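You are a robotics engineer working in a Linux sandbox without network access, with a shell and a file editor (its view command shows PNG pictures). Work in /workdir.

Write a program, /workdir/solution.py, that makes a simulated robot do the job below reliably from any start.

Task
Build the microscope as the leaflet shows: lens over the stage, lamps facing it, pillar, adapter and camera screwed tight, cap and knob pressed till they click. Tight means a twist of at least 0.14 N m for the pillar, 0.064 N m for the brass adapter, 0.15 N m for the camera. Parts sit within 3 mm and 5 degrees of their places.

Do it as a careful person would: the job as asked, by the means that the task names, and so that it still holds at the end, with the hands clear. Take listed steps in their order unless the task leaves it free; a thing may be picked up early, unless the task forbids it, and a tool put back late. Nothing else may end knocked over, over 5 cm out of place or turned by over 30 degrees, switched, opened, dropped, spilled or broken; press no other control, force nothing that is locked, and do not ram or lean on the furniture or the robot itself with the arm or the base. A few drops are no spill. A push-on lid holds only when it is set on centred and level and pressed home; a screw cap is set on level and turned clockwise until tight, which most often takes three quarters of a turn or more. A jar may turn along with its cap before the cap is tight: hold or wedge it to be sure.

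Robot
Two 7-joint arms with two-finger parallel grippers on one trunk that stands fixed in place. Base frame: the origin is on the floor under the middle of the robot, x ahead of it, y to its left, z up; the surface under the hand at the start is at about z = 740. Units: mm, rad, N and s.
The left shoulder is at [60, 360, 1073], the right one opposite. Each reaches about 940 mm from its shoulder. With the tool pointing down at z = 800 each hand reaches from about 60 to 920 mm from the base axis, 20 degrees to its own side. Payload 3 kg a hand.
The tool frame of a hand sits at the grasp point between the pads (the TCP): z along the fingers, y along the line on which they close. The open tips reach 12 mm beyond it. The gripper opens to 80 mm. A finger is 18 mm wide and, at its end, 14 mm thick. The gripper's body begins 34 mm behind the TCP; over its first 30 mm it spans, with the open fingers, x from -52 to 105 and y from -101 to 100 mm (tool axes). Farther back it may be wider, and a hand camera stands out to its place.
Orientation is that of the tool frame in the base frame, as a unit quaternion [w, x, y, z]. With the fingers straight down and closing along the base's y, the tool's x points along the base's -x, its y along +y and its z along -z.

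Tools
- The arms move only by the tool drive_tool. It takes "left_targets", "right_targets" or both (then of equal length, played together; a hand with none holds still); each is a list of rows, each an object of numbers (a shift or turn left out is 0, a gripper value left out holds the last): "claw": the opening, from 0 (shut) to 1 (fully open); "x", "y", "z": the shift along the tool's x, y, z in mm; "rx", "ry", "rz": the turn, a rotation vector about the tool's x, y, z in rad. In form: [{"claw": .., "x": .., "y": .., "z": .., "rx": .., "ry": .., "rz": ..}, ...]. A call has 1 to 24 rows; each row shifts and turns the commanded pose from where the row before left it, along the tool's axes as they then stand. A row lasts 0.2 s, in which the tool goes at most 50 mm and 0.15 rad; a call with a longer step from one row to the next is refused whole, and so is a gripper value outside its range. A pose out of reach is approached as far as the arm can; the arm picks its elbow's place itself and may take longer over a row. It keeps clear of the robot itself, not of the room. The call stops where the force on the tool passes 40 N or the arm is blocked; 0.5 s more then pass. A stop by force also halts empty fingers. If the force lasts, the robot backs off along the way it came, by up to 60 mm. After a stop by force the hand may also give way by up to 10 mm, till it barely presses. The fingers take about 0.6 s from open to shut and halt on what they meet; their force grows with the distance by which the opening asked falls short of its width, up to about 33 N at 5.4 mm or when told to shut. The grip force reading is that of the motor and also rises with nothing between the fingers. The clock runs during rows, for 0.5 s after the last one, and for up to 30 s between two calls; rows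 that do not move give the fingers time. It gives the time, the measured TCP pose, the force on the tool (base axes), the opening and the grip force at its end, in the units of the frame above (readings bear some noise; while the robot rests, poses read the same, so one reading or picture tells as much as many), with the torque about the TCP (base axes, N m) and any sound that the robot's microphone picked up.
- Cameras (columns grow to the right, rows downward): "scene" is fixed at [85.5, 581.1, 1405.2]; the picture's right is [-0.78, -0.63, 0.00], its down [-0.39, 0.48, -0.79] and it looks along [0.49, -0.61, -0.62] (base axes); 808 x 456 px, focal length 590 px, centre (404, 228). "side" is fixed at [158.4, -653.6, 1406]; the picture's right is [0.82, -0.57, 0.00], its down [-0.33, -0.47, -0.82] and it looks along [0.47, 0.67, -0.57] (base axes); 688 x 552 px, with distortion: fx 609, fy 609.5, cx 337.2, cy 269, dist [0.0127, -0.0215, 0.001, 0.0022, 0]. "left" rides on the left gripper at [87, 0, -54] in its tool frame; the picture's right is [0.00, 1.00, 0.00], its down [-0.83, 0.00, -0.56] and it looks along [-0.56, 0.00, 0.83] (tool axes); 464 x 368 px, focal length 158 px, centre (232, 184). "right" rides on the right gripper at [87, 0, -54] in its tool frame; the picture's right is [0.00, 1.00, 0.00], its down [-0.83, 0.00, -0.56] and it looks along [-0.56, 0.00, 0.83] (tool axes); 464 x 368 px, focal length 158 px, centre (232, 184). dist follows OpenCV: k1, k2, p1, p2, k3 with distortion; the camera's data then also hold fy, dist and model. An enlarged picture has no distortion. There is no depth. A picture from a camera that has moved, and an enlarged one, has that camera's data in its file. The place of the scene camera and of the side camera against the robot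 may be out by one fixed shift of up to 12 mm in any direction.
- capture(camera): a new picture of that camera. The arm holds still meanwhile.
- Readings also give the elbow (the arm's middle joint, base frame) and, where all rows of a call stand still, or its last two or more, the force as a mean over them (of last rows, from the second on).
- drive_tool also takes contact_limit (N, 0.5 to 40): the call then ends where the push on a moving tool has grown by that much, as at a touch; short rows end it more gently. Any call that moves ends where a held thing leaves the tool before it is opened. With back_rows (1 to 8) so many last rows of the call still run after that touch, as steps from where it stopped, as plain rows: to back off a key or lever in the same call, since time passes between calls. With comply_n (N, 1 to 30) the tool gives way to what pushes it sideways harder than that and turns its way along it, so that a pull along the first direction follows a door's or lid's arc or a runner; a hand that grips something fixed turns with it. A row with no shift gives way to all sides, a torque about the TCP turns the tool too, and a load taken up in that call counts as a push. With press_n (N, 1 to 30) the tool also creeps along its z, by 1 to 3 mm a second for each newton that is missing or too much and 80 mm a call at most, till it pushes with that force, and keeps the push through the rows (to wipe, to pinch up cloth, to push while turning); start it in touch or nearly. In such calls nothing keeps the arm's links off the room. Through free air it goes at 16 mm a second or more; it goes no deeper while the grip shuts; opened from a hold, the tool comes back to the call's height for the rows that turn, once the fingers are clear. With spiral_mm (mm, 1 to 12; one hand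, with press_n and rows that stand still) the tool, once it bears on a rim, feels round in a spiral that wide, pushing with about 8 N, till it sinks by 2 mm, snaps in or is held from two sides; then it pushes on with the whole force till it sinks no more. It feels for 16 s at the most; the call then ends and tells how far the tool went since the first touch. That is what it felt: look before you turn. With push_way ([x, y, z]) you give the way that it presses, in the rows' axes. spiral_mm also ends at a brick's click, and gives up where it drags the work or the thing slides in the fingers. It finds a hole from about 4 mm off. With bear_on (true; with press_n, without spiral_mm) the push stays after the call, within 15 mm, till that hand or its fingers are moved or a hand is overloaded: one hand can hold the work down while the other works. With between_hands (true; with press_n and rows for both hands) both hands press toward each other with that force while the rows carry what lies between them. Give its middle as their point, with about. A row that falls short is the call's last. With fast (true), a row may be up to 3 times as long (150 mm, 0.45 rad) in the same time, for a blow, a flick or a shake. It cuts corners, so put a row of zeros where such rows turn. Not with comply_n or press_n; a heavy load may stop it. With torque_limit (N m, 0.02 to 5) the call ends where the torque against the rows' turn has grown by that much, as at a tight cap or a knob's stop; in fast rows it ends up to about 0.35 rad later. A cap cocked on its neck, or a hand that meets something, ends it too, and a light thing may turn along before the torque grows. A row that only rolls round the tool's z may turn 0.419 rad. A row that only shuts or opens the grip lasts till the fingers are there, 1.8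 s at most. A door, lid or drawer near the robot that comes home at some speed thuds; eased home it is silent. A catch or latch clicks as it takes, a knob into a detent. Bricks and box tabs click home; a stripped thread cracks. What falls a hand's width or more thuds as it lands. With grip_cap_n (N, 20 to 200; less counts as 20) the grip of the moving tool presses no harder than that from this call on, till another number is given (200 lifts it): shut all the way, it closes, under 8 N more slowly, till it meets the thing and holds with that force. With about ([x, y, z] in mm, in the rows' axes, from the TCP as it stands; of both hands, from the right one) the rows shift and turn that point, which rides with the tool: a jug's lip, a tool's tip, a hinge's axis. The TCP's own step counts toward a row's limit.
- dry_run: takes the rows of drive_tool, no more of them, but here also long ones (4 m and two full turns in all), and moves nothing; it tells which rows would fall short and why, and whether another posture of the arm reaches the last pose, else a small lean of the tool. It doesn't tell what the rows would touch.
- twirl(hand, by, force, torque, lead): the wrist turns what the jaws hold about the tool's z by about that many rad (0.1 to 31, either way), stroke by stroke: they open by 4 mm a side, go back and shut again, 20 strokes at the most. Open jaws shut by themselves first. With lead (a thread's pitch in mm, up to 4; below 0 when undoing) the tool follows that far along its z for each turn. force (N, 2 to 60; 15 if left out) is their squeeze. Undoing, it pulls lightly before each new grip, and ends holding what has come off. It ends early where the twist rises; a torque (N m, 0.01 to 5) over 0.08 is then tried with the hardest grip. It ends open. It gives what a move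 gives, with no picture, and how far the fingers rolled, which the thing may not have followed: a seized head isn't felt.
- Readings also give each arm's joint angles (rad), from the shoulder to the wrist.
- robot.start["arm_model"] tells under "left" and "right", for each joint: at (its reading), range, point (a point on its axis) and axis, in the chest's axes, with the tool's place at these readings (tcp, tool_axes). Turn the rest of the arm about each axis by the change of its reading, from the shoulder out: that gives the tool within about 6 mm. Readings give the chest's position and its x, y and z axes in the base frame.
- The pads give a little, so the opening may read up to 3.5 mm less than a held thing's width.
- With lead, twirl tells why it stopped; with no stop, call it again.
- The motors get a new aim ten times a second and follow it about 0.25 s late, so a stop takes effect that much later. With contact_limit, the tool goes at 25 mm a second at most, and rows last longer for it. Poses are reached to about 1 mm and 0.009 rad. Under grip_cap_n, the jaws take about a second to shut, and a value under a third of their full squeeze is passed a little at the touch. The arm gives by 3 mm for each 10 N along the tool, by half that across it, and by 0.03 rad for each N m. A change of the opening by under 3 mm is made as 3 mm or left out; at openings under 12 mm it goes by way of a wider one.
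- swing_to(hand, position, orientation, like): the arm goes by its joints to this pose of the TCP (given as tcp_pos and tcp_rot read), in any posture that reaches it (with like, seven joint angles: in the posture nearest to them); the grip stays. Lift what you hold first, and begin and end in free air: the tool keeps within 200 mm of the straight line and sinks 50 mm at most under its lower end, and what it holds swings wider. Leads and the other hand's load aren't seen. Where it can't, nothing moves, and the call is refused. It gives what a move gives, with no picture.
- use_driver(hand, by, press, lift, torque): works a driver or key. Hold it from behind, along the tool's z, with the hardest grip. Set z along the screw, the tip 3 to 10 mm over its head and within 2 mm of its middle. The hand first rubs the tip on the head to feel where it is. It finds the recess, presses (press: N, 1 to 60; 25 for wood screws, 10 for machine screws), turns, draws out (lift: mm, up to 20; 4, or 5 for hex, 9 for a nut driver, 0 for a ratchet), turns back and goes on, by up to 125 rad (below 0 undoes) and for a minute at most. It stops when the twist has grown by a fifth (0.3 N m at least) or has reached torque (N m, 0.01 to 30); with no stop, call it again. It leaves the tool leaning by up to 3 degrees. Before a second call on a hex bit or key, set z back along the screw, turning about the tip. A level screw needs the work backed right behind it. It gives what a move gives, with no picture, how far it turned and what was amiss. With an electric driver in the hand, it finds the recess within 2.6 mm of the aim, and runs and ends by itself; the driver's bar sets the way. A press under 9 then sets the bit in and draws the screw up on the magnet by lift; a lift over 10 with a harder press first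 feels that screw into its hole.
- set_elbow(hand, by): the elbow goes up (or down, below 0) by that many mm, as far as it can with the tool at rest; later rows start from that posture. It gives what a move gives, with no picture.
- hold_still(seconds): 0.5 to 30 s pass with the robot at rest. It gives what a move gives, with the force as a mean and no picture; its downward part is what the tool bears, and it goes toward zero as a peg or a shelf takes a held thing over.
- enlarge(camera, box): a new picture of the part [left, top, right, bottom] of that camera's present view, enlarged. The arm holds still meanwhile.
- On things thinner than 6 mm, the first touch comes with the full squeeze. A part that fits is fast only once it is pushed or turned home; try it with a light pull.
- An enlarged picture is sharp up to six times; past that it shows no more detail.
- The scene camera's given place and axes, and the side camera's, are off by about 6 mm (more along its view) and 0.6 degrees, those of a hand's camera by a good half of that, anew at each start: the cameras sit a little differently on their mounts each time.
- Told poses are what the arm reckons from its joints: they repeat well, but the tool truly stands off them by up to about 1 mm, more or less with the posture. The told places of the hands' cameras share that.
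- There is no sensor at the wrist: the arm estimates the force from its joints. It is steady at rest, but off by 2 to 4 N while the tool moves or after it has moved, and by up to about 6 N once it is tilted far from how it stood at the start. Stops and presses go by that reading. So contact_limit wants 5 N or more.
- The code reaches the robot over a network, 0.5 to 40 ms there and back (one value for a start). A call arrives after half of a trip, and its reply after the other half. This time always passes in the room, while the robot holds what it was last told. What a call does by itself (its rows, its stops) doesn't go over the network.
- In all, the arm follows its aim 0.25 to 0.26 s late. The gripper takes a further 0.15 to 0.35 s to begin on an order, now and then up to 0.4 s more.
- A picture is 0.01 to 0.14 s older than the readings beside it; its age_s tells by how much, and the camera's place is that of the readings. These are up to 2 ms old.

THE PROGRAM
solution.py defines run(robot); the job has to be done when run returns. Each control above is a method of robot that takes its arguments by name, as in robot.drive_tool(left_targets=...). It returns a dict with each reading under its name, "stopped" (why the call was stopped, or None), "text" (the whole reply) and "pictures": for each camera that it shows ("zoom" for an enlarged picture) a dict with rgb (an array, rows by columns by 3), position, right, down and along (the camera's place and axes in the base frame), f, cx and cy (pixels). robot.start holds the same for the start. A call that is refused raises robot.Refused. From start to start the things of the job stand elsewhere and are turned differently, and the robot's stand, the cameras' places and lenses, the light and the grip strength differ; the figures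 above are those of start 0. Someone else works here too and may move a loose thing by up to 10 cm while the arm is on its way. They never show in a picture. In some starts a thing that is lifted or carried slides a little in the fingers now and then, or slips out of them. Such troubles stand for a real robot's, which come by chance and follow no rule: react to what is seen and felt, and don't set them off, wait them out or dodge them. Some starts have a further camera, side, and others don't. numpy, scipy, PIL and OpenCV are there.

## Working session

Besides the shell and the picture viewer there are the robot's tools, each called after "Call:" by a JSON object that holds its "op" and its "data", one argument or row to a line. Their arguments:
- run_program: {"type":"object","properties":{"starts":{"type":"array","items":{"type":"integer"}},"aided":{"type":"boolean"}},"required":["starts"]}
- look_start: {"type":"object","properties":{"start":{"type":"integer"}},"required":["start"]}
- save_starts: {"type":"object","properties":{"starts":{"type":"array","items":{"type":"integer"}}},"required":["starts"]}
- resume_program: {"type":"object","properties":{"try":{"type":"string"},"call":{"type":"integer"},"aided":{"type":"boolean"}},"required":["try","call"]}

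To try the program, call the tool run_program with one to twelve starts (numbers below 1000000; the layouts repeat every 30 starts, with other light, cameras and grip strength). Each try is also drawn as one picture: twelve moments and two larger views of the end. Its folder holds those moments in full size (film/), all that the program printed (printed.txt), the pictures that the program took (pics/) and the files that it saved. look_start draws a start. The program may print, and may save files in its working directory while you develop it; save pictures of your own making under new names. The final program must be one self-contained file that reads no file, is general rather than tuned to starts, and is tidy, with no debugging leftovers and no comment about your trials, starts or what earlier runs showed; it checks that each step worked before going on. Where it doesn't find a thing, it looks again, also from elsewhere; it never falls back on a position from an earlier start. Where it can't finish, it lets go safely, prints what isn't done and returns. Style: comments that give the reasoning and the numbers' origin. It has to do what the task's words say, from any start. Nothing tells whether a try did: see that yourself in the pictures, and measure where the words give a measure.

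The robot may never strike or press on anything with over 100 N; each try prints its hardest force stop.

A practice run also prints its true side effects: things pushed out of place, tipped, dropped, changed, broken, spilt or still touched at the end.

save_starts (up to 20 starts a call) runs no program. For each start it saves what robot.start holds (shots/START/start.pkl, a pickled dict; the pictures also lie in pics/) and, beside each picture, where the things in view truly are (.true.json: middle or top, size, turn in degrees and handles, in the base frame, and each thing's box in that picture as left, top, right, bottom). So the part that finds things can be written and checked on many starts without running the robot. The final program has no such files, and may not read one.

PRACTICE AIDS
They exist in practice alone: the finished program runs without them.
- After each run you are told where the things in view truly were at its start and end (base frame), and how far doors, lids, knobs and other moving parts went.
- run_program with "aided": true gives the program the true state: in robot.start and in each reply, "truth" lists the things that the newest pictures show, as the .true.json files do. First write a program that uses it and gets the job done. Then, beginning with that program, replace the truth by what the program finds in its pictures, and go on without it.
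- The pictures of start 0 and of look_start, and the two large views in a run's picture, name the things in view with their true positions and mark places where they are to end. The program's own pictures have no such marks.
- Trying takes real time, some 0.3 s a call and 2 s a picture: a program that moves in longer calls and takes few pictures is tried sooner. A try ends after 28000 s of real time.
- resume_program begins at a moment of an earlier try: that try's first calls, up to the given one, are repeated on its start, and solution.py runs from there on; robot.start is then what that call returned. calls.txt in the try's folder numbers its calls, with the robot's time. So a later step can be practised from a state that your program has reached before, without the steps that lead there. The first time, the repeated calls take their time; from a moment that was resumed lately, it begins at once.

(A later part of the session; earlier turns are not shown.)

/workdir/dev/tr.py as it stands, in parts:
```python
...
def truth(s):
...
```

```bash
cd /workdir; cat src/c_parts.py src/e_arm.py
```

```text
# ----------------------------------------------------------------------------
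# The kit, the bench and the hand. Sizes were measured in enlarged pictures from
# the hand cameras. A part's origin is the middle of its underside, z its axis
# as it is built in. The foot's origin is the middle of the stage on its top
# face, with x toward the pillar.
# ----------------------------------------------------------------------------

BLACK, LIGHT, RED, GOLD, BLUE, BOARD, MAT = range(7)  # LIGHT is white, grey and bare metal alike

BOARD_TOP, TABLE_TOP = -16.0, -24.0  # in the foot's frame
PILLAR_X, SOCKET_Y, SHAFT = 90.0, 60.0, (-48.5, 54.0)
RING_TOP = 15.5  # of the focus arm's big ring, on which the lens hangs by its collar
ACROSS = turn(X * 90 * DEG)

FOOT = Model(
    [Box((-67, 123), (-75, 75), (-16, 0), LIGHT, fillet=1.0, corner=10),
     Cylinder(37.7, 0, 4, BLACK, fillet=0.5, frame=pose((PILLAR_X, 0, 0))),
     Cylinder(10, 3, 15.6, LIGHT, fillet=0.8, frame=pose((PILLAR_X, 0, 0))),
     Cylinder(5.9, 0, 11, LIGHT, fillet=1.0, frame=pose((*SHAFT, 0)))]
    + [Box((-11, 11), (y - 11, y + 11), (0, 15), BLACK, fillet=0.4, hole=10.8) for y in (SOCKET_Y, -SOCKET_Y)],
    marks=[((0, 0, 0.01), 59)])
# The work board with the two lamp holders, the sleeve's peg, the knob's pin and the disc's pedestal.
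WORK_BOARD = Model(
    [Box((-137, 163), (-310, 310), (TABLE_TOP, BOARD_TOP), BOARD),
     Cylinder(25, BOARD_TOP, BOARD_TOP + 11, BOARD, frame=pose((113, 215, 0))),
     Cylinder(7, BOARD_TOP, BOARD_TOP + 10, BOARD, frame=pose((-100, 240, 0))),
     Cylinder(40, BOARD_TOP, BOARD_TOP + 8, BOARD, frame=pose((-87, 140, 0)))]
    + [Box((-98, -76), (y - 11, y + 11), (BOARD_TOP, BOARD_TOP + 15), BOARD) for y in (-135, -215)])
TABLE = Model([Box((-200, 800), (-1100, 1100), (TABLE_TOP - 40, TABLE_TOP), MAT)])
# An A3 sheet that leans back; its origin is the middle of its lower edge.
LEAFLET = Model([Box((0, 3), (-210, 210), (0, 297), LIGHT, frame=pose((0, 0, 2), turn(Y * 27 * DEG)))])

DISC = Model([Cylinder(58, 0, 11, BLACK, fillet=0.8)], [((0, 0, 11), 50), ((0, 0, 11), 28)], round_=True)
KNOB = Model([Cylinder(21.7, 0, 16.8, BLACK, fillet=0.8), Cylinder(16, 16.6, 17, LIGHT)], round_=True)
PILLAR = Model([Cylinder(25, 0, 170, LIGHT, fillet=1.0), Cylinder(16, 169, 178, LIGHT, fillet=1.0)], round_=True)
SLEEVE = Model([Cylinder(36, 0, 70, BLACK, bore=25.9, fillet=0.5)], round_=True)
CAP = Model([Cylinder(30, 0, 14, RED, fillet=1.6)], [((0, 0, 0), 16.4)], round_=True)
LENS = Model([Cylinder(39.8, 0, 55, BLACK, fillet=0.8), Cylinder(50, 55, 67, LIGHT, fillet=0.6),
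              Cylinder(25, 67, 73, LIGHT), Cylinder(20, 72.7, 73.1, BLACK)], round_=True)
ADAPTER = Model([Cylinder(34, 0, 30, GOLD, fillet=0.8), Cylinder(25, 30, 36, GOLD)],
                [((0, 0, 36), 18), ((0, 0, 0), 25.5)], round_=True)
CAMERA = Model([Box((-22, 22), (-22, 22), (10, 46), BLUE, fillet=2.5), Cylinder(34, 0, 10, BLACK, fillet=0.5)],
               [((8, -8, 46), 6.8), ((-8, -8, 46), 6.8), ((10.3, 9.6, 46), 7.1)])
# The lamp's head looks along its x and down.
LAMP = Model([Box((-8.75, 8.75), (-8.75, 8.75), (13.5, 61), BLACK, fillet=1.5),
              Box((-4.9, 4.9), (-4.9, 4.9), (0, 13.5), LIGHT),
              Cylinder(17, -19, 0, LIGHT, fillet=0.3, frame=pose((19.6, 0, 42.3), turn(Y * 124.6 * DEG)))])
# The focus arm's origin is under its collar; the big ring lies toward -x.
FOCUS_ARM = Model([Cylinder(42, 0, 33.5, LIGHT, bore=26, fillet=0.6),
                   Cylinder(56, 0, RING_TOP, LIGHT, bore=41, fillet=0.6, frame=pose((-PILLAR_X, 0, 0))),
                   Box((-47.5, -15), (-13, 13), (0, 30), LIGHT, fillet=1.5),
                   Box((-67, -40), (-13, 13), (0, 14), LIGHT, fillet=0.5),
                   Cylinder(21.5, -26, 26, BLACK, fillet=0.6, frame=pose((-36, 0, 16), ACROSS))])

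FULL_OPENING = 80.0
TIP = 12.0  # how far the fingers reach beyond the TCP
EYE = np.array([87.0, 0.0, -54.0])  # the hand camera in the tool frame


@functools.lru_cache(maxsize=None)
def hand_shape(opening):
    """The hand in the tool frame: its model, and points on it, each with the room that it wants around it.

    The pads are known exactly and have to go close to things; the farther back a piece, the rougher its shape.
    """
    def fingers(xs, inner, outer, zs):
        return [Box(xs, sorted((side * (opening / 2 + inner), side * (opening / 2 + outer))), zs, LIGHT)
                for side in (1, -1)]

    stalk = pose((30, 0, -95), turn(Y * 65 * DEG))
    pieces = [(fingers((-9, 9), 0, 14, (-7, TIP)), 4.5, 0.0),
              (fingers((-10, 10), 1, 18, (-22, -7)) + fingers((-10.5, 10.5), 3, 21, (-34, -22)), 8, 0.5),
              ([Box((-18, 18), (-102, 102), (-112, -34), LIGHT), Box((-52, -18), (-16, 16), (-82, -45), LIGHT),
                Box((75, 112), (-12, 12), (-83, -50), BLACK), Cylinder(18, 0, 56, BLACK, frame=stalk)], 13, 3.0),
              ([Cylinder(62, -112, -92, LIGHT), Cylinder(90, -200, -107, LIGHT),
                Box((-35, 35), (-92, 0), (-158, -112), LIGHT), Box((-12, 12), (0, 105), (-127, -112), LIGHT)], 20, 6.0)]
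    shells = [(apply(s.frame, s.shell(step)), room) for solids, step, room in pieces for s in solids]
    return (Model([s for solids, _, _ in pieces for s in solids]), np.vstack([p for p, _ in shells]),
            np.concatenate([np.full(len(p), room) for p, room in shells]))


def tool_axes(yaw, tilt=0.0):
    """Fingers down. At yaw 0 they close along y with the camera on the robot's side; tilt lowers the camera."""
    return turn(Z * yaw) @ np.diag([-1.0, 1.0, -1.0]) @ turn(-Y * tilt)
# ----------------------------------------------------------------------------
# Arm kinematics, for many postures at once, from the robot's own arm model.
# ----------------------------------------------------------------------------

REST_POSTURE = np.array([0.15, 0.25, 0.1, 1.95, 0.0, 1.0, 0.0])  # elbow up, as the robot stands at the start
EASE = np.array([0.5, 0.3, 1.0, 0.1, 0.3, 0.3, 0.0])  # how much each joint is wanted near that posture
JOINT_MARGIN = 0.1  # kept from the joints' ends, where the robot starts to fall short of its rows
STRETCHED = 0.65    # elbow angle under which the arm is nearly straight and stops following


class Arm:
    def __init__(self, model, chest):
        self.at, self.limits = np.array(model["at"]), np.array(model["range"])
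        self.points = apply(chest, model["point"])
        self.axes = unit(model["axis"]) @ chest[:3, :3].T
        self.tool = chest @ pose(model["tcp"], Rotation.from_matrix(np.transpose(model["tool_axes"])).as_matrix())
        self.cross = np.array([np.cross(np.eye(3), axis) for axis in self.axes])
        self.low, self.high = self.limits[:, 0] + JOINT_MARGIN, self.limits[:, 1] - JOINT_MARGIN
        self.low[3] = STRETCHED

    def forward(self, q):
        """For rows of joint angles: the tool's poses, and each joint's point and axis."""
        rotation, shift = np.tile(np.eye(3), (len(q), 1, 1)), np.zeros((len(q), 3))
        points, axes = np.zeros((2, len(q), 7, 3))
        for i, k in enumerate(self.cross):
            points[:, i], axes[:, i] = rotation @ self.points[i] + shift, rotation @ self.axes[i]
            a = (q[:, i] - self.at[i])[:, None, None]
            rotation = rotation @ (np.eye(3) + np.sin(a) * k + (1 - np.cos(a)) * (k @ k))
            shift = points[:, i] - rotation @ self.points[i]
        tools = np.tile(np.eye(4), (len(q), 1, 1))
        tools[:, :3, :3], tools[:, :3, 3] = rotation @ self.tool[:3, :3], rotation @ self.tool[:3, 3] + shift
        return tools, points, axes

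    def _step(self, q, goals, pull):
        """One least-squares step toward the goals (in metres and rad), and the error before it."""
        tools, points, axes = self.forward(q)
        jacobian = np.concatenate([np.cross(axes, tools[:, None, :3, 3] - points) / 400, axes], 2)
        error = np.hstack([(goals[:, :3, 3] - tools[:, :3, 3]) / 400,
                           turn_vector(goals[:, :3, :3] @ tools[:, :3, :3].transpose(0, 2, 1))])
        wanted = error - np.einsum("nij,ni->nj", jacobian, pull)
        gram = jacobian.transpose(0, 2, 1) @ jacobian + 1e-3 * np.eye(6)
        step = pull + (jacobian @ np.linalg.solve(gram, wanted[..., None]))[..., 0]
        return step / np.maximum(1, np.abs(step).max(1, keepdims=True) / 0.5), np.linalg.norm(error, axis=1)

    def solve(self, goals):
        """For each goal a list of postures that reach it, the most relaxed first."""
        rolls = (0.0, 1.3, -1.3)  # of the forearm: tools that point sideways need it turned
        goals = np.repeat(np.asarray(goals), len(rolls), 0)
        q = np.tile(REST_POSTURE, (len(goals), 1))
        q[:, 4] = np.tile(rolls, len(goals) // len(rolls))
        tools, _, axes = self.forward(q)
        swung = np.cross(tools[:, :3, 0], goals[:, :3, 0]) + np.cross(tools[:, :3, 1], goals[:, :3, 1])
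        kept = (tools[:, :3, :2] * goals[:, :3, :2]).sum((1, 2))
        q[:, 6] += np.arctan2((swung * axes[:, 6]).sum(1), kept)
        for i in range(26):
            pull = (REST_POSTURE - q) * EASE * (0.25 if i < 20 else 0)
            step, error = self._step(q, goals, pull)
            q += step
            q[:, :6] = np.clip(q[:, :6], self.low[:6], self.high[:6])
        q[:, 6] = (q[:, 6] - self.low[6]) % (2 * math.pi) + self.low[6]
        good = (error < 2e-3) & (q[:, 6] < self.high[6])
        out = []
        for rows, fits in zip(q.reshape(-1, len(rolls), 7), good.reshape(-1, len(rolls))):
            rows = sorted(rows[fits], key=self.strain)
            out.append([r for i, r in enumerate(rows) if all(np.abs(r - o).max() > 0.2 for o in rows[:i])])
        return out

    def strain(self, q):
        """Grows with the distance from the rest posture and toward the joints' ends."""
        room = np.minimum(q - self.low, self.high - q)
        return float(0.1 * (EASE * (q - REST_POSTURE) ** 2).sum() + (np.maximum(0.35 - room, 0) / 0.35).sum())

    def follow(self, q, goals):
        """The postures in which the robot passes the poses by rows (it moves its joints least), or None."""
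        out = []
        for goal in goals:
            for _ in range(12):
                step, error = self._step(q[None], goal[None], np.zeros((1, 7)))
                if error[0] < 1e-3:
                    break
                q = np.clip(q + step[0], self.low - JOINT_MARGIN / 2, self.high + JOINT_MARGIN / 2)
            else:
                return None
            out.append(q)
        return np.array(out)

    def links(self, q):
        """Balls that cover the arm from the middle of the upper arm to the wrist: centres for each row, and radii."""
        _, points, _ = self.forward(q)
        shoulder, elbow, wrist, flange = points[:, 0], points[:, 3], points[:, 4], points[:, 6]
        centres = ([shoulder + s * (elbow - shoulder) for s in (0.5, 0.75)]
                   + [elbow + s * (wrist - elbow) for s in (0, 0.2, 0.4, 0.6, 0.8, 1)] + [flange])
        return np.stack(centres, 1), np.array([80, 80, 85, 80, 80, 85, 90, 85, 65.0])
```

```bash
cd /workdir; cat dev/ex.py dev/ey.py dev/ez.py dev/fit0.py dev/load.py dev/tr.py dev/mont.py dev/ll.sh; cat solution.py | head -80; ls shots | head -40; ls shots/5; ls runs
```

```text
"""exploration helpers (development only)"""
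import numpy as np, json, pickle, time
from scipy.spatial.transform import Rotation as Rot
from PIL import Image
LOG=None
def log(*a):
    global LOG
    if LOG is None: LOG=open('log.txt','w')
    print(*a,file=LOG,flush=True)
np.set_printoptions(precision=2,suppress=True,linewidth=200)
def qR(q): return Rot.from_quat([q[1],q[2],q[3],q[0]]).as_matrix()
def Rq(R):
    q=Rot.from_matrix(R).as_quat(); return [q[3],q[0],q[1],q[2]]
def rv(v): return Rot.from_rotvec(v).as_matrix()
def Rz(a): return rv([0,0,a])
def Ry(a): return rv([0,a,0])
def Rx(a): return rv([a,0,0])
DOWN=np.diag([-1.,1,-1])
def tool(yaw=0,tilt=0):
    # yaw deg about base z; tilt>0: fingers lean away from the camera side (camera goes down)
    return Rz(np.radians(yaw))@DOWN@Ry(-np.radians(tilt))
CAMP=np.array([87,0,-54.]); CAMA=np.array([-0.5636,0,0.826])
class H:
    def __init__(s,robot,side):
        s.r=robot; s.side=side; s.last=robot.start
    def upd(s,r):
        if s.side+'_tcp_pos' in r: s.last=r
        return r
    @property
    def p(s): return np.array(s.last[s.side+'_tcp_pos'])
    @property
    def R(s): return qR(s.last[s.side+'_tcp_rot'])
    @property
    def F(s): return np.array(s.last[s.side+'_wrist_force'])
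    @property
    def w(s): return s.last[s.side+'_width']
    @property
    def q(s): return np.array(s.last[s.side+'_joint angles'])
    def drive(s,rows,**k):
        return s.upd(s.r.drive_tool(**{s.side+'_targets':rows},**k))
    def go(s,p,R=None,step=45,astep=0.14,**k):
        p0,R0=s.p,s.R
        if R is None: R=R0
        p=np.array(p,float)
        w=Rot.from_matrix(R0.T@R).as_rotvec()
        n=int(max(1,np.ceil(np.linalg.norm(p-p0)/step),np.ceil(np.linalg.norm(w)/astep)))
        rows=[]
        for i in range(n):
            Ri=R0@rv(w*i/n); d=Ri.T@(p-p0)/n
            rows.append(dict(x=d[0],y=d[1],z=d[2],rx=w[0]/n,ry=w[1]/n,rz=w[2]/n))
        for i in range(0,n,24):
            r=s.drive(rows[i:i+24],**k)
            if r['stopped']: log('STOP',r['stopped']); break
        e=s.p-p
        if np.linalg.norm(e)>2: log('go err',s.side,p,e,Rot.from_matrix(R.T@s.R).as_rotvec())
        return r
    def claw(s,mm,**k): return s.drive([dict(claw=mm/80)],**k)
    def zoom(s,P,rad,name=None,cam=None):
        cam=cam or s.side
        c=s.p+s.R@CAMP; R=s.R
        A=R@CAMA; Rr=R@np.array([0,1,0]); D=np.cross(A,Rr)
        v=np.array(P)-c; z=v@A
        u=232+158.4*(v@Rr)/z; w=184+158.4*(v@D)/z; h=158.4*rad/z
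        box=[max(0,u-h*1.26),max(0,w-h),min(464,u+h*1.26),min(368,w+h)]
        r=s.r.enlarge(camera=cam,box=[int(round(b)) for b in box])
        pic=r['pictures']['zoom']
        if name: pickle.dump(dict(pic=pic,p=s.p,R=s.R,P=np.array(P)),open(name+'.pkl','wb'))
        return pic
    def view(s,P,dist,yaw,tilt,rad,name=None,up=True):
        R=tool(yaw,tilt); tcp=np.array(P)-R@(CAMP+CAMA*dist)
        s.go(tcp,R)
        return s.zoom(P,rad,name)
def things(r,name): return [t for t in r['truth'] if t['name']==name]
from ex import *
import re
def brief(r,side):
    t=r['text']; head=t.split('time:')[0].strip().replace('\n',' | ')
    extra=[l for l in t.split('time:')[1].split('\n')[1:] if l and not re.match(r'(left|right)_(tcp|wrist|width|grasp|joint|elbow)|chest|(left|right) joints allow',l)]
    return '[t%.1f] %s || %s || p%s F%s Tq%s w%.1f g%.1f'%(r['time'],head,' | '.join(extra),np.array(r[side+'_tcp_pos']),np.array(r[side+'_wrist_force']),np.array(r[side+'_wrist_torque']).tolist(),r[side+'_width'],r[side+'_grasp_force'])
class G(H):
    def say(s,tag,r): s.upd(r); log(tag,brief(r,s.side)); return r
    def rest(s,t=0.7): return s.upd(s.r.hold_still(seconds=t))
    def pick(s,p,R,w,up=110,safe=1000,**k):
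        p=np.array(p,float); a=R[:,2]
        s.go([s.p[0],s.p[1],max(s.p[2],safe)]); s.go([p[0]-a[0]*60,p[1]-a[1]*60,safe],R); s.claw(w)
        s.go(p-a*60,R); s.go(p-a*10,R); s.go(p,R,step=5)
        s.say('shut',s.claw(0,**k))
        s.say('lift',s.go(p+[0,0,up],R,step=30))
    def over(s,p,R,safe=1000):
        s.go([s.p[0],s.p[1],max(s.p[2],safe)]); s.go([p[0],p[1],safe],R); s.go(np.array(p)+[0,0,15],R); s.go(p,R,step=5); s.rest()
def tr(robot,names,cams=('scene',)):
    seen={}
    for c in cams:
        r=robot.capture(camera=c)
        for t in r.get('truth',[]):
            if t['name'] in names: seen[(t['name'],tuple(t['centre']))]=t
    for t in seen.values(): log('   truth',{k:v for k,v in t.items() if k not in('box','size')})
    return list(seen.values())
def yaw_of(R): return np.degrees(np.arctan2(-R[1,0],-R[0,0]))
def strokes(h,xy,a0,a1,w,n,press,tq,step=0.2,names=(),cams=('scene',)):
    """clockwise from yaw a0 (deg) to a1"""
    for k in range(n):
        m=int(np.ceil(np.radians(a0-a1)/step))
        r=h.say('stroke',h.drive([dict(rz=np.radians(a0-a1)/m)]*m,**(dict(press_n=press) if press else {}),torque_limit=tq)); log('    yaw %.1f'%yaw_of(h.R))
        if names: tr(h.r,names,cams)
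        if r['stopped']: return True
        h.claw(w); z=h.p[2]
        h.go([xy[0],xy[1],z],tool((a0+a1)/2)); h.go([xy[0],xy[1],z],tool(a0)); h.claw(0)
def short(robot,names):
    r=robot.capture(camera='scene'); log('     ',' | '.join('%s %s y%d t%d'%(t['name'][-5:],[int(v) for v in t['centre']],t['yaw'],t['tilt']) for t in r['truth'] if t['name'] in names))
def strokes2(h,xy,a0,a1,w,n,press,tq,step=0.2,names=()):
    z=h.p[2]
    for k in range(n):
        m=int(np.ceil(np.radians(a0-a1)/step))
        r=h.say('stroke',h.drive([dict(rz=np.radians(a0-a1)/m)]*m,**(dict(press_n=press) if press else {}),torque_limit=tq)); log('    yaw %.1f'%yaw_of(h.R))
        short(h.r,names)
        if r['stopped']: return True
        h.claw(w)
        for it in range(2): h.go([xy[0],xy[1],z],tool(a0))
        h.claw(0)
from ey import *
class A(G):
    """hand with tracked aim"""
    def sync(s): s.ap,s.aR=s.p,s.R
    def to(s,p,R=None,step=45,astep=0.14,extra=0,**k):
        p=np.array(p,float); R=s.aR if R is None else R; p0,R0=s.ap,s.aR
        w=Rot.from_matrix(R0.T@R).as_rotvec()
        n=int(max(1,np.ceil(np.linalg.norm(p-p0)/step),np.ceil(np.linalg.norm(w)/astep))); rows=[]
        for i in range(n):
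            d=(R0@rv(w*i/n)).T@(p-p0)/n
            rows.append(dict(x=d[0],y=d[1],z=d[2],rx=w[0]/n,ry=w[1]/n,rz=w[2]/n))
        r=s.drive(rows+[{}]*extra,**k); s.ap,s.aR=p,R
        if r['stopped']: s.sync()
        return r
    def fix(s,p,R=None):
        for k in range(3):
            s.to(p,R); s.rest(); e=np.linalg.norm(s.p-p)
            if e<1.2: break
            s.sync()
def strokes3(h,C,ax,a0,a1,w,n,press,tq,names=(),step=0.2,pitch=0.8):
    Rt=rv(np.cross([0,0,1],ax)); C=np.array(C,float); ax=np.array(ax)
    for k in range(n):
        h.to(C-ax*press*0.3,Rt@tool(a0))
        r=h.say('stroke',h.to(C-ax*(press*0.3+pitch*(a0-a1)/360),Rt@tool(a1),astep=step,torque_limit=tq)); ya=yaw_of(h.R)
        h.to(C,Rt@tool(ya)); short(h.r,names)
        if r['stopped']: log('   at yaw %.1f'%ya)
        h.claw(w); h.to(C,Rt@tool(a0),astep=0.14); h.claw(0)
        if r['stopped']: return True
def screw(h,C,ax,a0,a1,w,plan,tq,names,pitch=0.8,step=0.25):
    Rt=rv(np.cross([0,0,1],ax)); C=np.array(C,float); ax=np.array(ax); tot=0
    for press in plan:
        r0=h.to(C-ax*press*0.3,Rt@tool(a0)); 
        r=h.to(C-ax*(press*0.3+pitch*(a0-a1)/360),Rt@tool(a1),astep=step,torque_limit=tq); ya=a0+(yaw_of(h.R)-a0+270)%360-270; tot+=a0-ya
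        log('press',press,'F0 %.1f F1 %s Tz %.2f %.2f'%(r0[h.side+'_wrist_force'][2],h.F,r0[h.side+'_wrist_torque'][2],r[h.side+'_wrist_torque'][2]),'turn %.0f tot %.0f'%(a0-ya,tot),'STOP' if r['stopped'] else '','heard' in r['text'] and r['text'].split('heard')[1][:20])
        h.to(C-ax*1,Rt@tool(ya)); h.claw(w); short(h.r,names); h.to(C,Rt@tool((a0+ya)/2),astep=0.4*0+0.14); h.to(C,Rt@tool(a0)); h.claw(0)
def load(h,ax,F):
    f0=h.F[2]
    for k in range(4):
        miss=F-(h.F[2]-f0)
        if miss<2.5: break
        h.to(h.ap-ax*miss*0.45,extra=1)
    return h.F[2]-f0
"""offline shape measuring"""
import sys,pickle,glob
exec(open('/workdir/src/a_geom.py').read()); exec(open('/workdir/src/b_solids.py').read())
sys.path.insert(0,'/workdir/dev'); from mont import mont
np.set_printoptions(precision=2,suppress=True,linewidth=200)
class V:
    def __init__(s,pic,cal=None):
        s.T0=pose(pic['position'],Rotation.from_matrix(np.column_stack([pic['right'],pic['down'],pic['along']])).as_matrix())
        s.f,s.c=pic['f'],np.array([pic['cx'],pic['cy']])-0.5; s.rgb=pic['rgb']
        s.im=cv2.GaussianBlur(np.sqrt(s.rgb.astype('f4')/255),(0,0),0.8); s.set(cal)
    def set(s,cal):
        s.T=s.T0 if cal is None else s.T0@pose(cal[:3],turn(cal[3:]))
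    def proj(s,P):
        q=(P-s.T[:3,3])@s.T[:3,:3]; return s.c+s.f*q[...,:2]/q[...,2:], q[...,2]
def match(v,P,Tn,rng,minc=0.012):
    uv,z=v.proj(P); uv2,_=v.proj(P+0.1*Tn); t=unit(uv2-uv); n=np.stack([-t[:,1],t[:,0]],1)
    s=v.f/z; K=int(np.clip(np.ceil(rng*np.median(s)),3,40)); k=np.arange(-K-1,K+2)
    prof=0
    for o in (-2,-1,0,1,2):
        g=(uv+o*t)[:,None]+k[None,:,None]*n[:,None]
        prof=prof+cv2.remap(v.im,g[...,0].astype('f4'),g[...,1].astype('f4'),cv2.INTER_LINEAR,borderMode=cv2.BORDER_REPLICATE)/5
    g=np.linalg.norm(prof[:,2:]-prof[:,:-2],axis=2)/2
    pk=np.zeros_like(g); pk[:,1:-1]=(g[:,1:-1]>=g[:,2:])&(g[:,1:-1]>=g[:,:-2])
    sc=np.sqrt(g)*pk*np.exp(-0.5*(k[1:-1]/(0.7*K))**2); i=np.clip(sc.argmax(1),1,2*K-1); r=np.arange(len(i))
    a,b,c=g[r,i-1],g[r,i],g[r,i+1]; off=i-K+np.clip(0.5*(a-c)/np.minimum(a-2*b+c,-1e-9),-.5,.5)
    H,W=v.im.shape[:2]
    ok=(b>minc)&(sc.max(1)>0)&(uv[:,0]>3)&(uv[:,0]<W-4)&(uv[:,1]>3)&(uv[:,1]<H-4)
    return uv+off[:,None]*n,n,ok,s,b
def solve(build,p0,free,views,T,cal=None,fitcal=False,rngs=(4,3,2,1.5,1,1,0.7,0.7),prior=(100,100,100,1,1,1),step=1.5):
    p=dict(p0); cal=np.zeros(6) if cal is None else cal.copy(); T0=T.copy(); x=np.zeros(6)
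    def Tof(x): return pose(T0[:3,3]+x[:3],turn(x[3:])@T0[:3,:3])
    for rng in rngs:
        m=build(p); ms={k:build({**p,k:p[k]+1e-3}) for k in free}; T=Tof(x); J=[];R=[];Wt=[]
        for v in views:
            v.set(cal); eye=apply(inverse(T),v.T[:3,3]); P,Tn,sh,ol=m.edges(eye,step)
            tgt,n,ok,s,b=match(v,apply(T,P[sh]),Tn[sh]@T[:3,:3].T,rng)
            f=lambda Pw:((v.proj(Pw)[0]-tgt)*n).sum(1)/s
            r=f(apply(T,P[sh])); cols=[]
            for k in range(6):
                d=np.zeros(6); d[k]=1e-4; cols.append((f(apply(Tof(x+d),P[sh]))-r)/1e-4)
            for k in free:
                P2=ms[k].edges(eye,step)[0]
                cols.append((f(apply(T,P2[sh]))-r)/1e-3 if len(P2)==len(P) else 0*r)
            if fitcal:
                for k in range(6):
                    d=np.zeros(6); d[k]=1e-4; v.set(cal+d); cols.append((f(apply(T,P[sh]))-r)/1e-4)
                v.set(cal)
            J.append(np.array(cols).T[ok]);R.append(r[ok]);Wt.append(np.minimum(b[ok]/0.04,1))
        J=np.vstack(J);R=np.concatenate(R);Wt=np.concatenate(Wt)
        pw=np.r_[1/np.array(prior,float),[0.3]*len(free),([0.2]*3+[100]*3) if fitcal else []]
        pr=np.r_[x,[p[k]-p0[k] for k in free],cal if fitcal else []]
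        d=np.zeros(J.shape[1])
        for it in range(5):
            w=Wt/(1+((R+J@d)/(0.25*rng))**2)**2
            d=-np.linalg.solve(J.T@(J*w[:,None])+np.diag(pw**2),J.T@(w*R)+pw**2*pr)
        x+=d[:6]
        for i,k in enumerate(free): p[k]+=d[6+i]
        if fitcal: cal+=d[-6:]
    for v in views: v.set(cal)
    print('n',len(R),'med',np.median(np.abs(R)).round(3),'T',Tof(x)[:3,3],np.degrees(x[3:]),'cal',cal[:3],np.degrees(cal[3:]))
    print({k:round(float(p[k]),2) for k in free})
    return p,Tof(x),cal
def draw(v,m,T,step=1.5,up=1,im=None):
    if im is None: im=cv2.resize((255*(v.rgb/255.)**0.7).astype('u1'),None,fx=up,fy=up,interpolation=cv2.INTER_CUBIC)
    P,Tn,sh,ol=m.edges(apply(inverse(T),v.T[:3,3]),step); uv=(v.proj(apply(T,P[sh]))[0]+0.5)*up-0.5
    for q in uv: cv2.circle(im,(int(q[0]*16),int(q[1]*16)),10,(255,0,255),-1,cv2.LINE_AA,4)
    return im
def lv(D,n,ks=range(5),cal=None): return [V(pickle.load(open(f'{D}/{n}_{k}.pkl','rb'))['pic'],cal) for k in ks]
import glob,sys,time,pickle
for _f in sorted(glob.glob('/workdir/src/*.py')): exec(compile(open(_f).read(),_f,'exec'))
np.set_printoptions(precision=2,suppress=True,linewidth=200)
import json
def truth(s):
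    T={}
    for c in ['scene','side','left','right']:
        try: d=json.load(open(f'/workdir/shots/{s}/pics/000_{c}.true.json'))
        except: continue
        for t in d['things']:
            T[(t['name'],tuple(t.get('centre',[])))]=t
    return list(T.values())
import sys,pickle,numpy as np,cv2
from PIL import Image
def load(f):
    if f.endswith('.pkl'): return pickle.load(open(f,'rb'))['pic']['rgb']
    return np.array(Image.open(f).convert('RGB'))
def mont(ims,cols,out,gamma=1,scale=1,labels=None):
    H=max(i.shape[0] for i in ims);W=max(i.shape[1] for i in ims); rows=(len(ims)+cols-1)//cols
    M=np.zeros((rows*H,cols*W,3),np.uint8)
    for k,i in enumerate(ims):
        i=np.ascontiguousarray((255*(i/255.)**gamma).astype(np.uint8))
        if labels: cv2.putText(i,labels[k],(4,16),0,0.5,(255,255,0),1)
        M[(k//cols)*H:(k//cols)*H+i.shape[0],(k%cols)*W:(k%cols)*W+i.shape[1]]=i
    if scale!=1: M=cv2.resize(M,None,fx=scale,fy=scale,interpolation=cv2.INTER_AREA if scale<1 else cv2.INTER_CUBIC)
    Image.fromarray(M).save(out)
if __name__=='__main__':
    cols=int(sys.argv[1]); g=float(sys.argv[2]); sc=float(sys.argv[3]); fs=sys.argv[4:]
    mont([load(f) for f in fs],cols,'/workdir/pics/a.png',g,sc,[f.split('/')[-1][:-4] for f in fs])
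def rect(pic,o,a,b,ra,rb,res,grid=10,gamma=0.7):
    """resample a picture on the plane o+u*a+v*b, with a grid"""
    u=np.arange(ra[0],ra[1],res); v=np.arange(rb[1],rb[0],-res)
    P=np.array(o,float)+u[None,:,None]*np.array(a,float)+v[:,None,None]*np.array(b,float)-pic['position']
    z=P@pic['along']; x=pic['cx']+pic['f']*(P@pic['right'])/z-0.5; y=pic['cy']+pic['f']*(P@pic['down'])/z-0.5
    im=cv2.remap(pic['rgb'],x.astype('f4'),y.astype('f4'),cv2.INTER_CUBIC)
    im=(255*(im/255.)**gamma).astype('u1'); ov=im.copy()
    for g in range(int(np.ceil(ra[0]/grid))*grid,int(ra[1]),grid):
        c=int(round((g-ra[0])/res)); cv2.line(ov,(c,0),(c,im.shape[0]),(255,0,0) if g==0 else (255,255,0),1)
    for g in range(int(np.ceil(rb[0]/grid))*grid,int(rb[1]),grid):
        c=int(round((rb[1]-g)/res)); cv2.line(ov,(0,c),(im.shape[1],c),(255,0,0) if g==0 else (255,255,0),1)
    im=cv2.addWeighted(im,0.65,ov,0.35,0)
    for g in range(int(np.ceil(ra[0]/grid/2))*grid*2,int(ra[1]),grid*2): cv2.putText(im,str(g),(int((g-ra[0])/res)-8,10),0,0.35,(255,0,255),1)
    for g in range(int(np.ceil(rb[0]/grid/2))*grid*2,int(rb[1]),grid*2): cv2.putText(im,str(g),(0,int((rb[1]-g)/res)+3),0,0.35,(255,0,255),1)
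    return im
d=$(ls -d /workdir/runs/* | tail -1); echo $d; cat $d/log.txt | sed -e 's/left_mean force: \[[^]]*\] | right_mean force: \[[^]]*\]//' -e "s/'//g" -e 's/; the commanded pose is now the measured one/ CM/' -e 's/\.0\([],]\)/\1/g'; tail -1 $d/calls.txt
import sys; sys.path.insert(0,'/workdir/dev')
from ez import *
for f in ('a_geom','e_arm'): exec(open('/workdir/src/%s.py'%f).read())
def run(robot):
    s=robot.start; arm=Arm(s['arm_model']['right'],pose(s['chest position'],np.transpose(s['chest axes'])))
    R=A(robot,'right'); L=A(robot,'left'); L.sync(); L.to([400,500,1150])
    rng=np.random.default_rng(1); n=0
    while n<22:
        q=REST_POSTURE+rng.uniform(-1,1,7)*[0.5,0.4,0.6,0.5,1.2,0.9,2.5]+[0,0,0,0,0,0.2,-0.7]
        if n>=16: q=R.q+rng.uniform(-1,1,7)*0.03*(n-15)
        T=arm.forward(q[None])[0][0]
        if not (T[2,3]>1080 and 350<T[0,3]<700 and -600<T[1,3]<50 and T[2,2]<-0.1): continue
        n+=1; q0=R.q; t0=R.last['time']
        P=arm.forward(q0+(q-q0)*np.linspace(0,1,21)[:,None])[0][:,:3,3]; d=unit(P[-1]-P[0]); dev=np.linalg.norm(np.cross(P-P[0],d),axis=1).max(); sink=min(P[0,2],P[-1,2])-P[:,2].min()
        try:
            r=R.upd(robot.swing_to(hand='right',position=T[:3,3].tolist(),orientation=Rq(T[:3,:3]),like=q.tolist()))
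            e=pose_gap(pose(R.p,R.R),T); dq=R.q-q; tt=r['time']-t0
            R.drive([{}]*3); e2=pose_gap(pose(R.p,R.R),T)
            log('dq %.2f dev %.0f sink %.0f t %.1f err %.1f %.3f then %.1f %.3f'%(np.abs(q-q0).max(),dev,sink,tt,*e,*e2),dq,r['stopped'],r['text'].split('time:')[0][:100])
        except robot.Refused as x: log('dq %.2f dev %.0f sink %.0f'%(np.abs(q-q0).max(),dev,sink),'REFUSED',str(x)[:200])
0
1
10
11
12
13
14
15
16
17
18
19
2
20
21
22
23
24
25
26
27
28
29
3
4
5
6
7
8
9
pics
start.pkl
003_start8
004_start0
005_start19
006_start19
007_start15
008_start2
009_start5
010_start5
011_start7
012_start17
013_start17
014_start17
015_start17
016_start11
016_start17
016_start5
017_start5
018_start5
019_start5
020_start5
021_start5
022_start5
023_start5
```

View /workdir/start0/pics/000_scene.png

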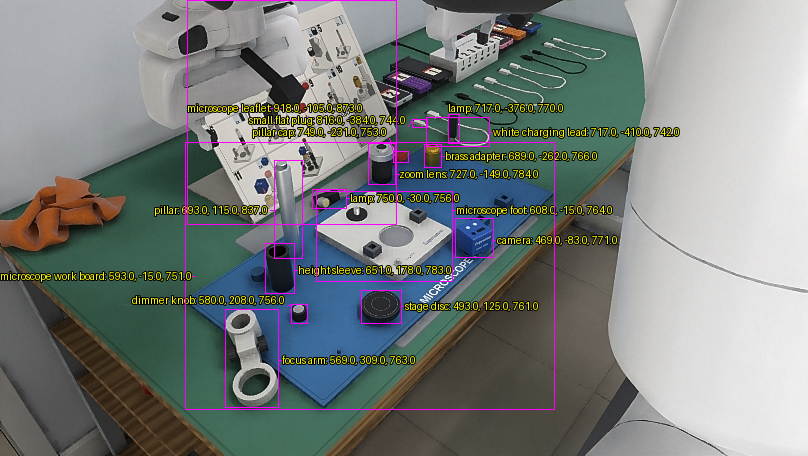

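```bash
cd /workdir; cat > /tmp/t.py <<'E'
import sys; sys.path.insert(0,'dev')
from tr import truth
import numpy as np
for t in truth(7): print({k:v for k,v in t.items() if k!='box'})
ab={'stage disc':'disc','dimmer knob':'knob','pillar':'pil','height sleeve':'slv','focus arm':'arm','pillar cap':'cap','zoom lens':'lens','brass adapter':'ad','camera':'cam','lamp':'lamp'}
for s in range(30):
    T=truth(s); f=[t for t in T if t['name']=='microscope foot'][0]; o=np.array(f['centre'][:2])-[28,0]
    print(s,'F(%d,%d)'%tuple(o),' '.join('%s(%d,%d,%d t%d)'%(ab[t['name']],t['centre'][0]-o[0],t['centre'][1]-o[1],t['centre'][2]-740,t['tilt']) for n in ab for t in T if t['name']==n and n not in('stage disc','pillar')))
E
python3 /tmp/t.py
```

```text
{'name': 'stage disc', 'centre': [543.0, 125.0, 761.0], 'size': [58.0, 58.0, 11.0], 'yaw': -90.0, 'tilt': 0, 'foot_top_z': [756.0, 767.0]}
{'name': 'lamp', 'centre': [585.0, -164.0, 757.0], 'size': [34.0, 18.0, 61.0], 'yaw': 21.0, 'tilt': 90, 'foot_top_z': [748.0, 766.0]}
{'name': 'lamp', 'centre': [475.0, -275.0, 749.0], 'size': [34.0, 18.0, 61.0], 'yaw': -12.0, 'tilt': 90, 'foot_top_z': [740.0, 758.0]}
{'name': 'height sleeve', 'centre': [855.0, 200.0, 757.0], 'size': [36.0, 36.0, 70.0], 'yaw': -87.0, 'tilt': 90, 'foot_top_z': [732.0, 783.0]}
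{'name': 'focus arm', 'centre': [629.0, 200.0, 765.0], 'size': [56.0, 139.0, 34.0], 'yaw': -90.0, 'tilt': 0, 'foot_top_z': [748.0, 782.0]}
{'name': 'zoom lens', 'centre': [805.0, -66.0, 767.0], 'size': [50.0, 50.0, 73.0], 'yaw': 142.0, 'tilt': 94, 'foot_top_z': [729.0, 804.0]}
{'name': 'dimmer knob', 'centre': [587.0, 304.0, 753.0], 'size': [22.0, 22.0, 17.0], 'yaw': 175.0, 'tilt': 30, 'foot_top_z': [739.0, 766.0]}
{'name': 'pillar', 'centre': [743.0, 115.0, 837.0], 'size': [25.0, 25.0, 178.0], 'yaw': -90.0, 'tilt': 0, 'foot_top_z': [748.0, 926.0]}
{'name': 'pillar cap', 'centre': [729.0, -224.0, 755.0], 'size': [30.0, 30.0, 14.0], 'yaw': -10.0, 'tilt': 0, 'foot_top_z': [748.0, 762.0]}
{'name': 'brass adapter', 'centre': [808.0, -260.0, 762.0], 'size': [34.0, 34.0, 36.0], 'yaw': -142.0, 'tilt': 17, 'foot_top_z': [738.0, 787.0]}
{'name': 'camera', 'centre': [505.0, -97.0, 771.0], 'size': [44.0, 44.0, 46.0], 'yaw': -80.0, 'tilt': 0, 'foot_top_z': [748.0, 794.0]}
{'name': 'microscope foot', 'centre': [658.0, -15.0, 764.0], 'size': [148.0, 188.0, 32.0], 'yaw': -90.0, 'tilt': 0, 'foot_top_z': [748.0, 780.0]}
{'name': 'microscope work board', 'centre': [643.0, -15.0, 751.0], 'size': [620.0, 300.0, 23.0], 'yaw': -90.0, 'tilt': 0, 'foot_top_z': [740.0, 763.0]}
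0 F(580,-15) knob(0,223,16 t0) slv(71,193,43 t0) arm(-11,324,23 t8) cap(169,-216,13 t26) lens(147,-134,44 t0) ad(109,-247,26 t0) cam(-111,-68,31 t0) lamp(170,-15,16 t96) lamp(137,-361,30 t0)
1 F(530,85) knob(-16,290,16 t0) slv(127,244,43 t0) arm(-1,215,25 t0) cap(-128,-301,15 t0) lens(220,-61,33 t65) ad(178,-328,18 t0) cam(40,-128,31 t0) lamp(-153,-131,14 t99) lamp(153,-271,17 t90)
2 F(480,85) knob(-113,216,16 t0) slv(196,254,35 t0) arm(24,227,25 t0) cap(150,-316,13 t27) lens(-48,-142,44 t0) ad(162,-227,26 t0) cam(60,-149,31 t0) lamp(-148,30,14 t95) lamp(83,-261,17 t90)
3 F(680,135) knob(-30,280,16 t0) slv(162,228,43 t0) arm(78,310,25 t0) cap(110,-320,12 t21) lens(160,-135,44 t0) ad(-152,-272,22 t17) cam(29,-149,31 t0) lamp(-140,83,17 t105) lamp(-115,-201,17 t90)
4 F(530,-15) knob(-117,270,16 t0) slv(181,211,35 t0) arm(27,251,25 t0) cap(86,-300,15 t0) lens(214,-131,23 t85) ad(113,-205,26 t0) cam(-134,-28,31 t0) lamp(-51,-117,17 t90) lamp(-122,-286,17 t90)
5 F(480,85) knob(10,299,16 t0) slv(189,195,35 t0) arm(-1,215,25 t0) cap(188,-207,7 t0) lens(113,-130,44 t0) ad(98,-203,26 t0) cam(19,-154,31 t0) lamp(-128,-52,17 t90) lamp(197,-311,8 t68)
6 F(580,-65) knob(-87,308,16 t0) slv(110,264,43 t0) arm(-1,215,25 t0) cap(-145,-238,12 t23) lens(67,-130,44 t0) ad(93,-246,26 t0) cam(-6,-152,31 t0) lamp(-142,100,17 t90) lamp(200,-280,8 t68)
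7 F(630,-15) knob(-43,319,13 t30) slv(225,215,17 t90) arm(-1,215,25 t0) cap(99,-209,15 t0) lens(175,-51,27 t94) ad(178,-245,22 t17) cam(-125,-82,31 t0) lamp(-45,-149,17 t90) lamp(-155,-260,9 t90)
8 F(530,135) knob(-22,290,16 t0) slv(148,201,43 t0) arm(-1,215,25 t0) cap(204,-305,7 t0) lens(218,-85,23 t85) ad(230,-231,18 t180) cam(-136,-58,31 t0) lamp(99,-152,17 t90) lamp(87,-232,17 t90)
9 F(580,-15) knob(19,272,16 t0) slv(219,253,17 t90) arm(-1,215,25 t0) cap(115,-319,12 t21) lens(-116,-40,44 t0) ad(204,-315,18 t0) cam(136,-168,31 t0) lamp(-109,69,17 t90) lamp(-74,-215,40 t0)
10 F(580,-65) knob(119,306,16 t0) slv(72,205,43 t0) arm(-116,250,25 t0) cap(-123,-280,15 t0) lens(157,-127,44 t0) ad(207,-299,18 t0) cam(-135,-97,31 t0) lamp(179,26,9 t90) lamp(114,-329,30 t0)
11 F(630,-15) knob(-82,306,16 t0) slv(109,294,43 t0) arm(-1,215,25 t0) cap(133,-254,15 t0) lens(104,-175,44 t0) ad(201,-296,18 t0) cam(-110,47,31 t0) lamp(33,-117,17 t90) lamp(139,-338,30 t0)
12 F(630,-15) knob(-132,283,16 t0) slv(239,232,35 t0) arm(-4,304,25 t0) cap(183,-284,7 t0) lens(-118,-25,44 t0) ad(179,-219,22 t17) cam(-5,-137,31 t0) lamp(-138,-149,17 t90) lamp(-121,-309,18 t106)
13 F(580,35) knob(-134,220,16 t0) slv(195,233,35 t0) arm(47,240,25 t0) cap(199,-303,7 t0) lens(60,-124,44 t0) ad(118,-233,26 t0) cam(-33,-154,31 t0) lamp(177,-112,13 t75) lamp(108,-279,17 t90)
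14 F(580,-15) knob(50,271,16 t0) slv(213,278,18 t90) arm(-64,291,25 t0) cap(168,-260,13 t30) lens(138,-137,44 t0) ad(97,-298,26 t0) cam(-113,-50,31 t0) lamp(-33,-143,17 t90) lamp(-109,-230,17 t90)
15 F(480,35) knob(-63,249,16 t0) slv(161,284,43 t0) arm(50,329,23 t5) cap(116,-236,15 t0) lens(-128,-61,44 t0) ad(115,-323,22 t19) cam(131,-169,31 t0) lamp(-153,78,13 t94) lamp(-142,-237,30 t0)
16 F(580,35) knob(-111,327,11 t90) slv(197,231,35 t0) arm(-1,215,25 t0) cap(90,-233,15 t0) lens(108,-151,44 t0) ad(201,-262,17 t90) cam(-30,-126,31 t0) lamp(-119,3,17 t90) lamp(-144,-226,30 t0)
17 F(580,35) knob(-53,264,16 t0) slv(73,192,43 t0) arm(47,271,25 t0) cap(139,-330,7 t0) lens(-120,5,44 t0) ad(93,-217,26 t0) cam(33,-134,31 t0) lamp(-161,-120,11 t95) lamp(171,-201,30 t0)
18 F(480,-15) knob(-46,287,16 t0) slv(147,277,43 t0) arm(27,218,25 t0) cap(-141,-221,13 t31) lens(212,-4,23 t85) ad(120,-254,26 t0) cam(-106,-74,31 t0) lamp(14,-127,17 t90) lamp(-131,-282,17 t90)
19 F(580,-65) knob(-113,323,12 t23) slv(124,232,43 t0) arm(-5,250,25 t0) cap(203,-255,7 t0) lens(-123,45,44 t0) ad(185,-201,18 t0) cam(54,-130,31 t0) lamp(-138,-110,17 t90) lamp(-104,-250,17 t90)
20 F(580,85) knob(5,299,16 t0) slv(68,294,43 t0) arm(-116,262,25 t0) cap(-124,-221,15 t0) lens(113,-130,44 t0) ad(146,-291,26 t0) cam(-109,-22,31 t0) lamp(173,20,15 t101) lamp(-120,-286,17 t90)
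21 F(580,85) knob(-108,282,16 t0) slv(191,249,35 t0) arm(51,277,25 t0) cap(186,-235,7 t0) lens(222,-59,31 t68) ad(201,-305,18 t0) cam(141,-141,31 t0) lamp(-146,176,14 t92) lamp(-151,-197,30 t0)
22 F(530,85) knob(-40,282,16 t0) slv(222,226,17 t90) arm(33,193,25 t0) cap(97,-225,15 t0) lens(217,-4,23 t85) ad(178,-306,22 t16) cam(180,-58,27 t17) lamp(-93,-103,17 t90) lamp(-147,-244,30 t0)
23 F(580,-15) knob(-149,236,12 t24) slv(84,287,43 t0) arm(-1,215,25 t0) cap(158,-290,15 t0) lens(-134,-177,44 t0) ad(189,-221,18 t0) cam(26,-119,31 t0) lamp(-50,-121,17 t90) lamp(80,-314,16 t104)
24 F(630,-65) knob(-157,210,11 t90) slv(125,232,43 t0) arm(8,278,25 t0) cap(197,-329,7 t0) lens(-113,-107,44 t0) ad(195,-251,18 t0) cam(212,-155,22 t90) lamp(-96,-11,17 t90) lamp(122,-214,17 t90)
25 F(630,-15) knob(57,319,13 t30) slv(125,286,43 t0) arm(-47,306,25 t0) cap(84,-317,12 t24) lens(64,-143,44 t0) ad(142,-200,26 t0) cam(-158,-187,27 t16) lamp(5,148,17 t90) lamp(184,-267,17 t90)
26 F(580,35) knob(-105,330,11 t90) slv(219,241,18 t90) arm(61,303,25 t0) cap(88,-217,15 t0) lens(127,-118,44 t0) ad(181,-259,22 t15) cam(-148,8,28 t27) lamp(-54,-110,17 t90) lamp(-138,-277,17 t105)
27 F(630,-15) knob(-85,295,16 t0) slv(110,284,43 t0) arm(6,260,25 t0) cap(149,-301,15 t0) lens(128,-147,44 t0) ad(-170,-253,17 t90) cam(-4,-153,31 t0) lamp(-148,-145,14 t72) lamp(-152,-198,30 t0)
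28 F(530,85) knob(-106,260,16 t0) slv(212,287,18 t90) arm(-15,311,25 t0) cap(125,-314,14 t32) lens(159,-170,44 t0) ad(117,-247,26 t0) cam(-134,-74,31 t0) lamp(185,-109,9 t90) lamp(-134,-257,17 t90)
29 F(580,35) knob(-33,303,16 t0) slv(127,254,43 t0) arm(-1,215,25 t0) cap(-142,-279,13 t28) lens(210,53,33 t62) ad(206,-262,18 t0) cam(-18,-130,31 t0) lamp(-139,-147,17 t90) lamp(144,-326,30 t0)
```

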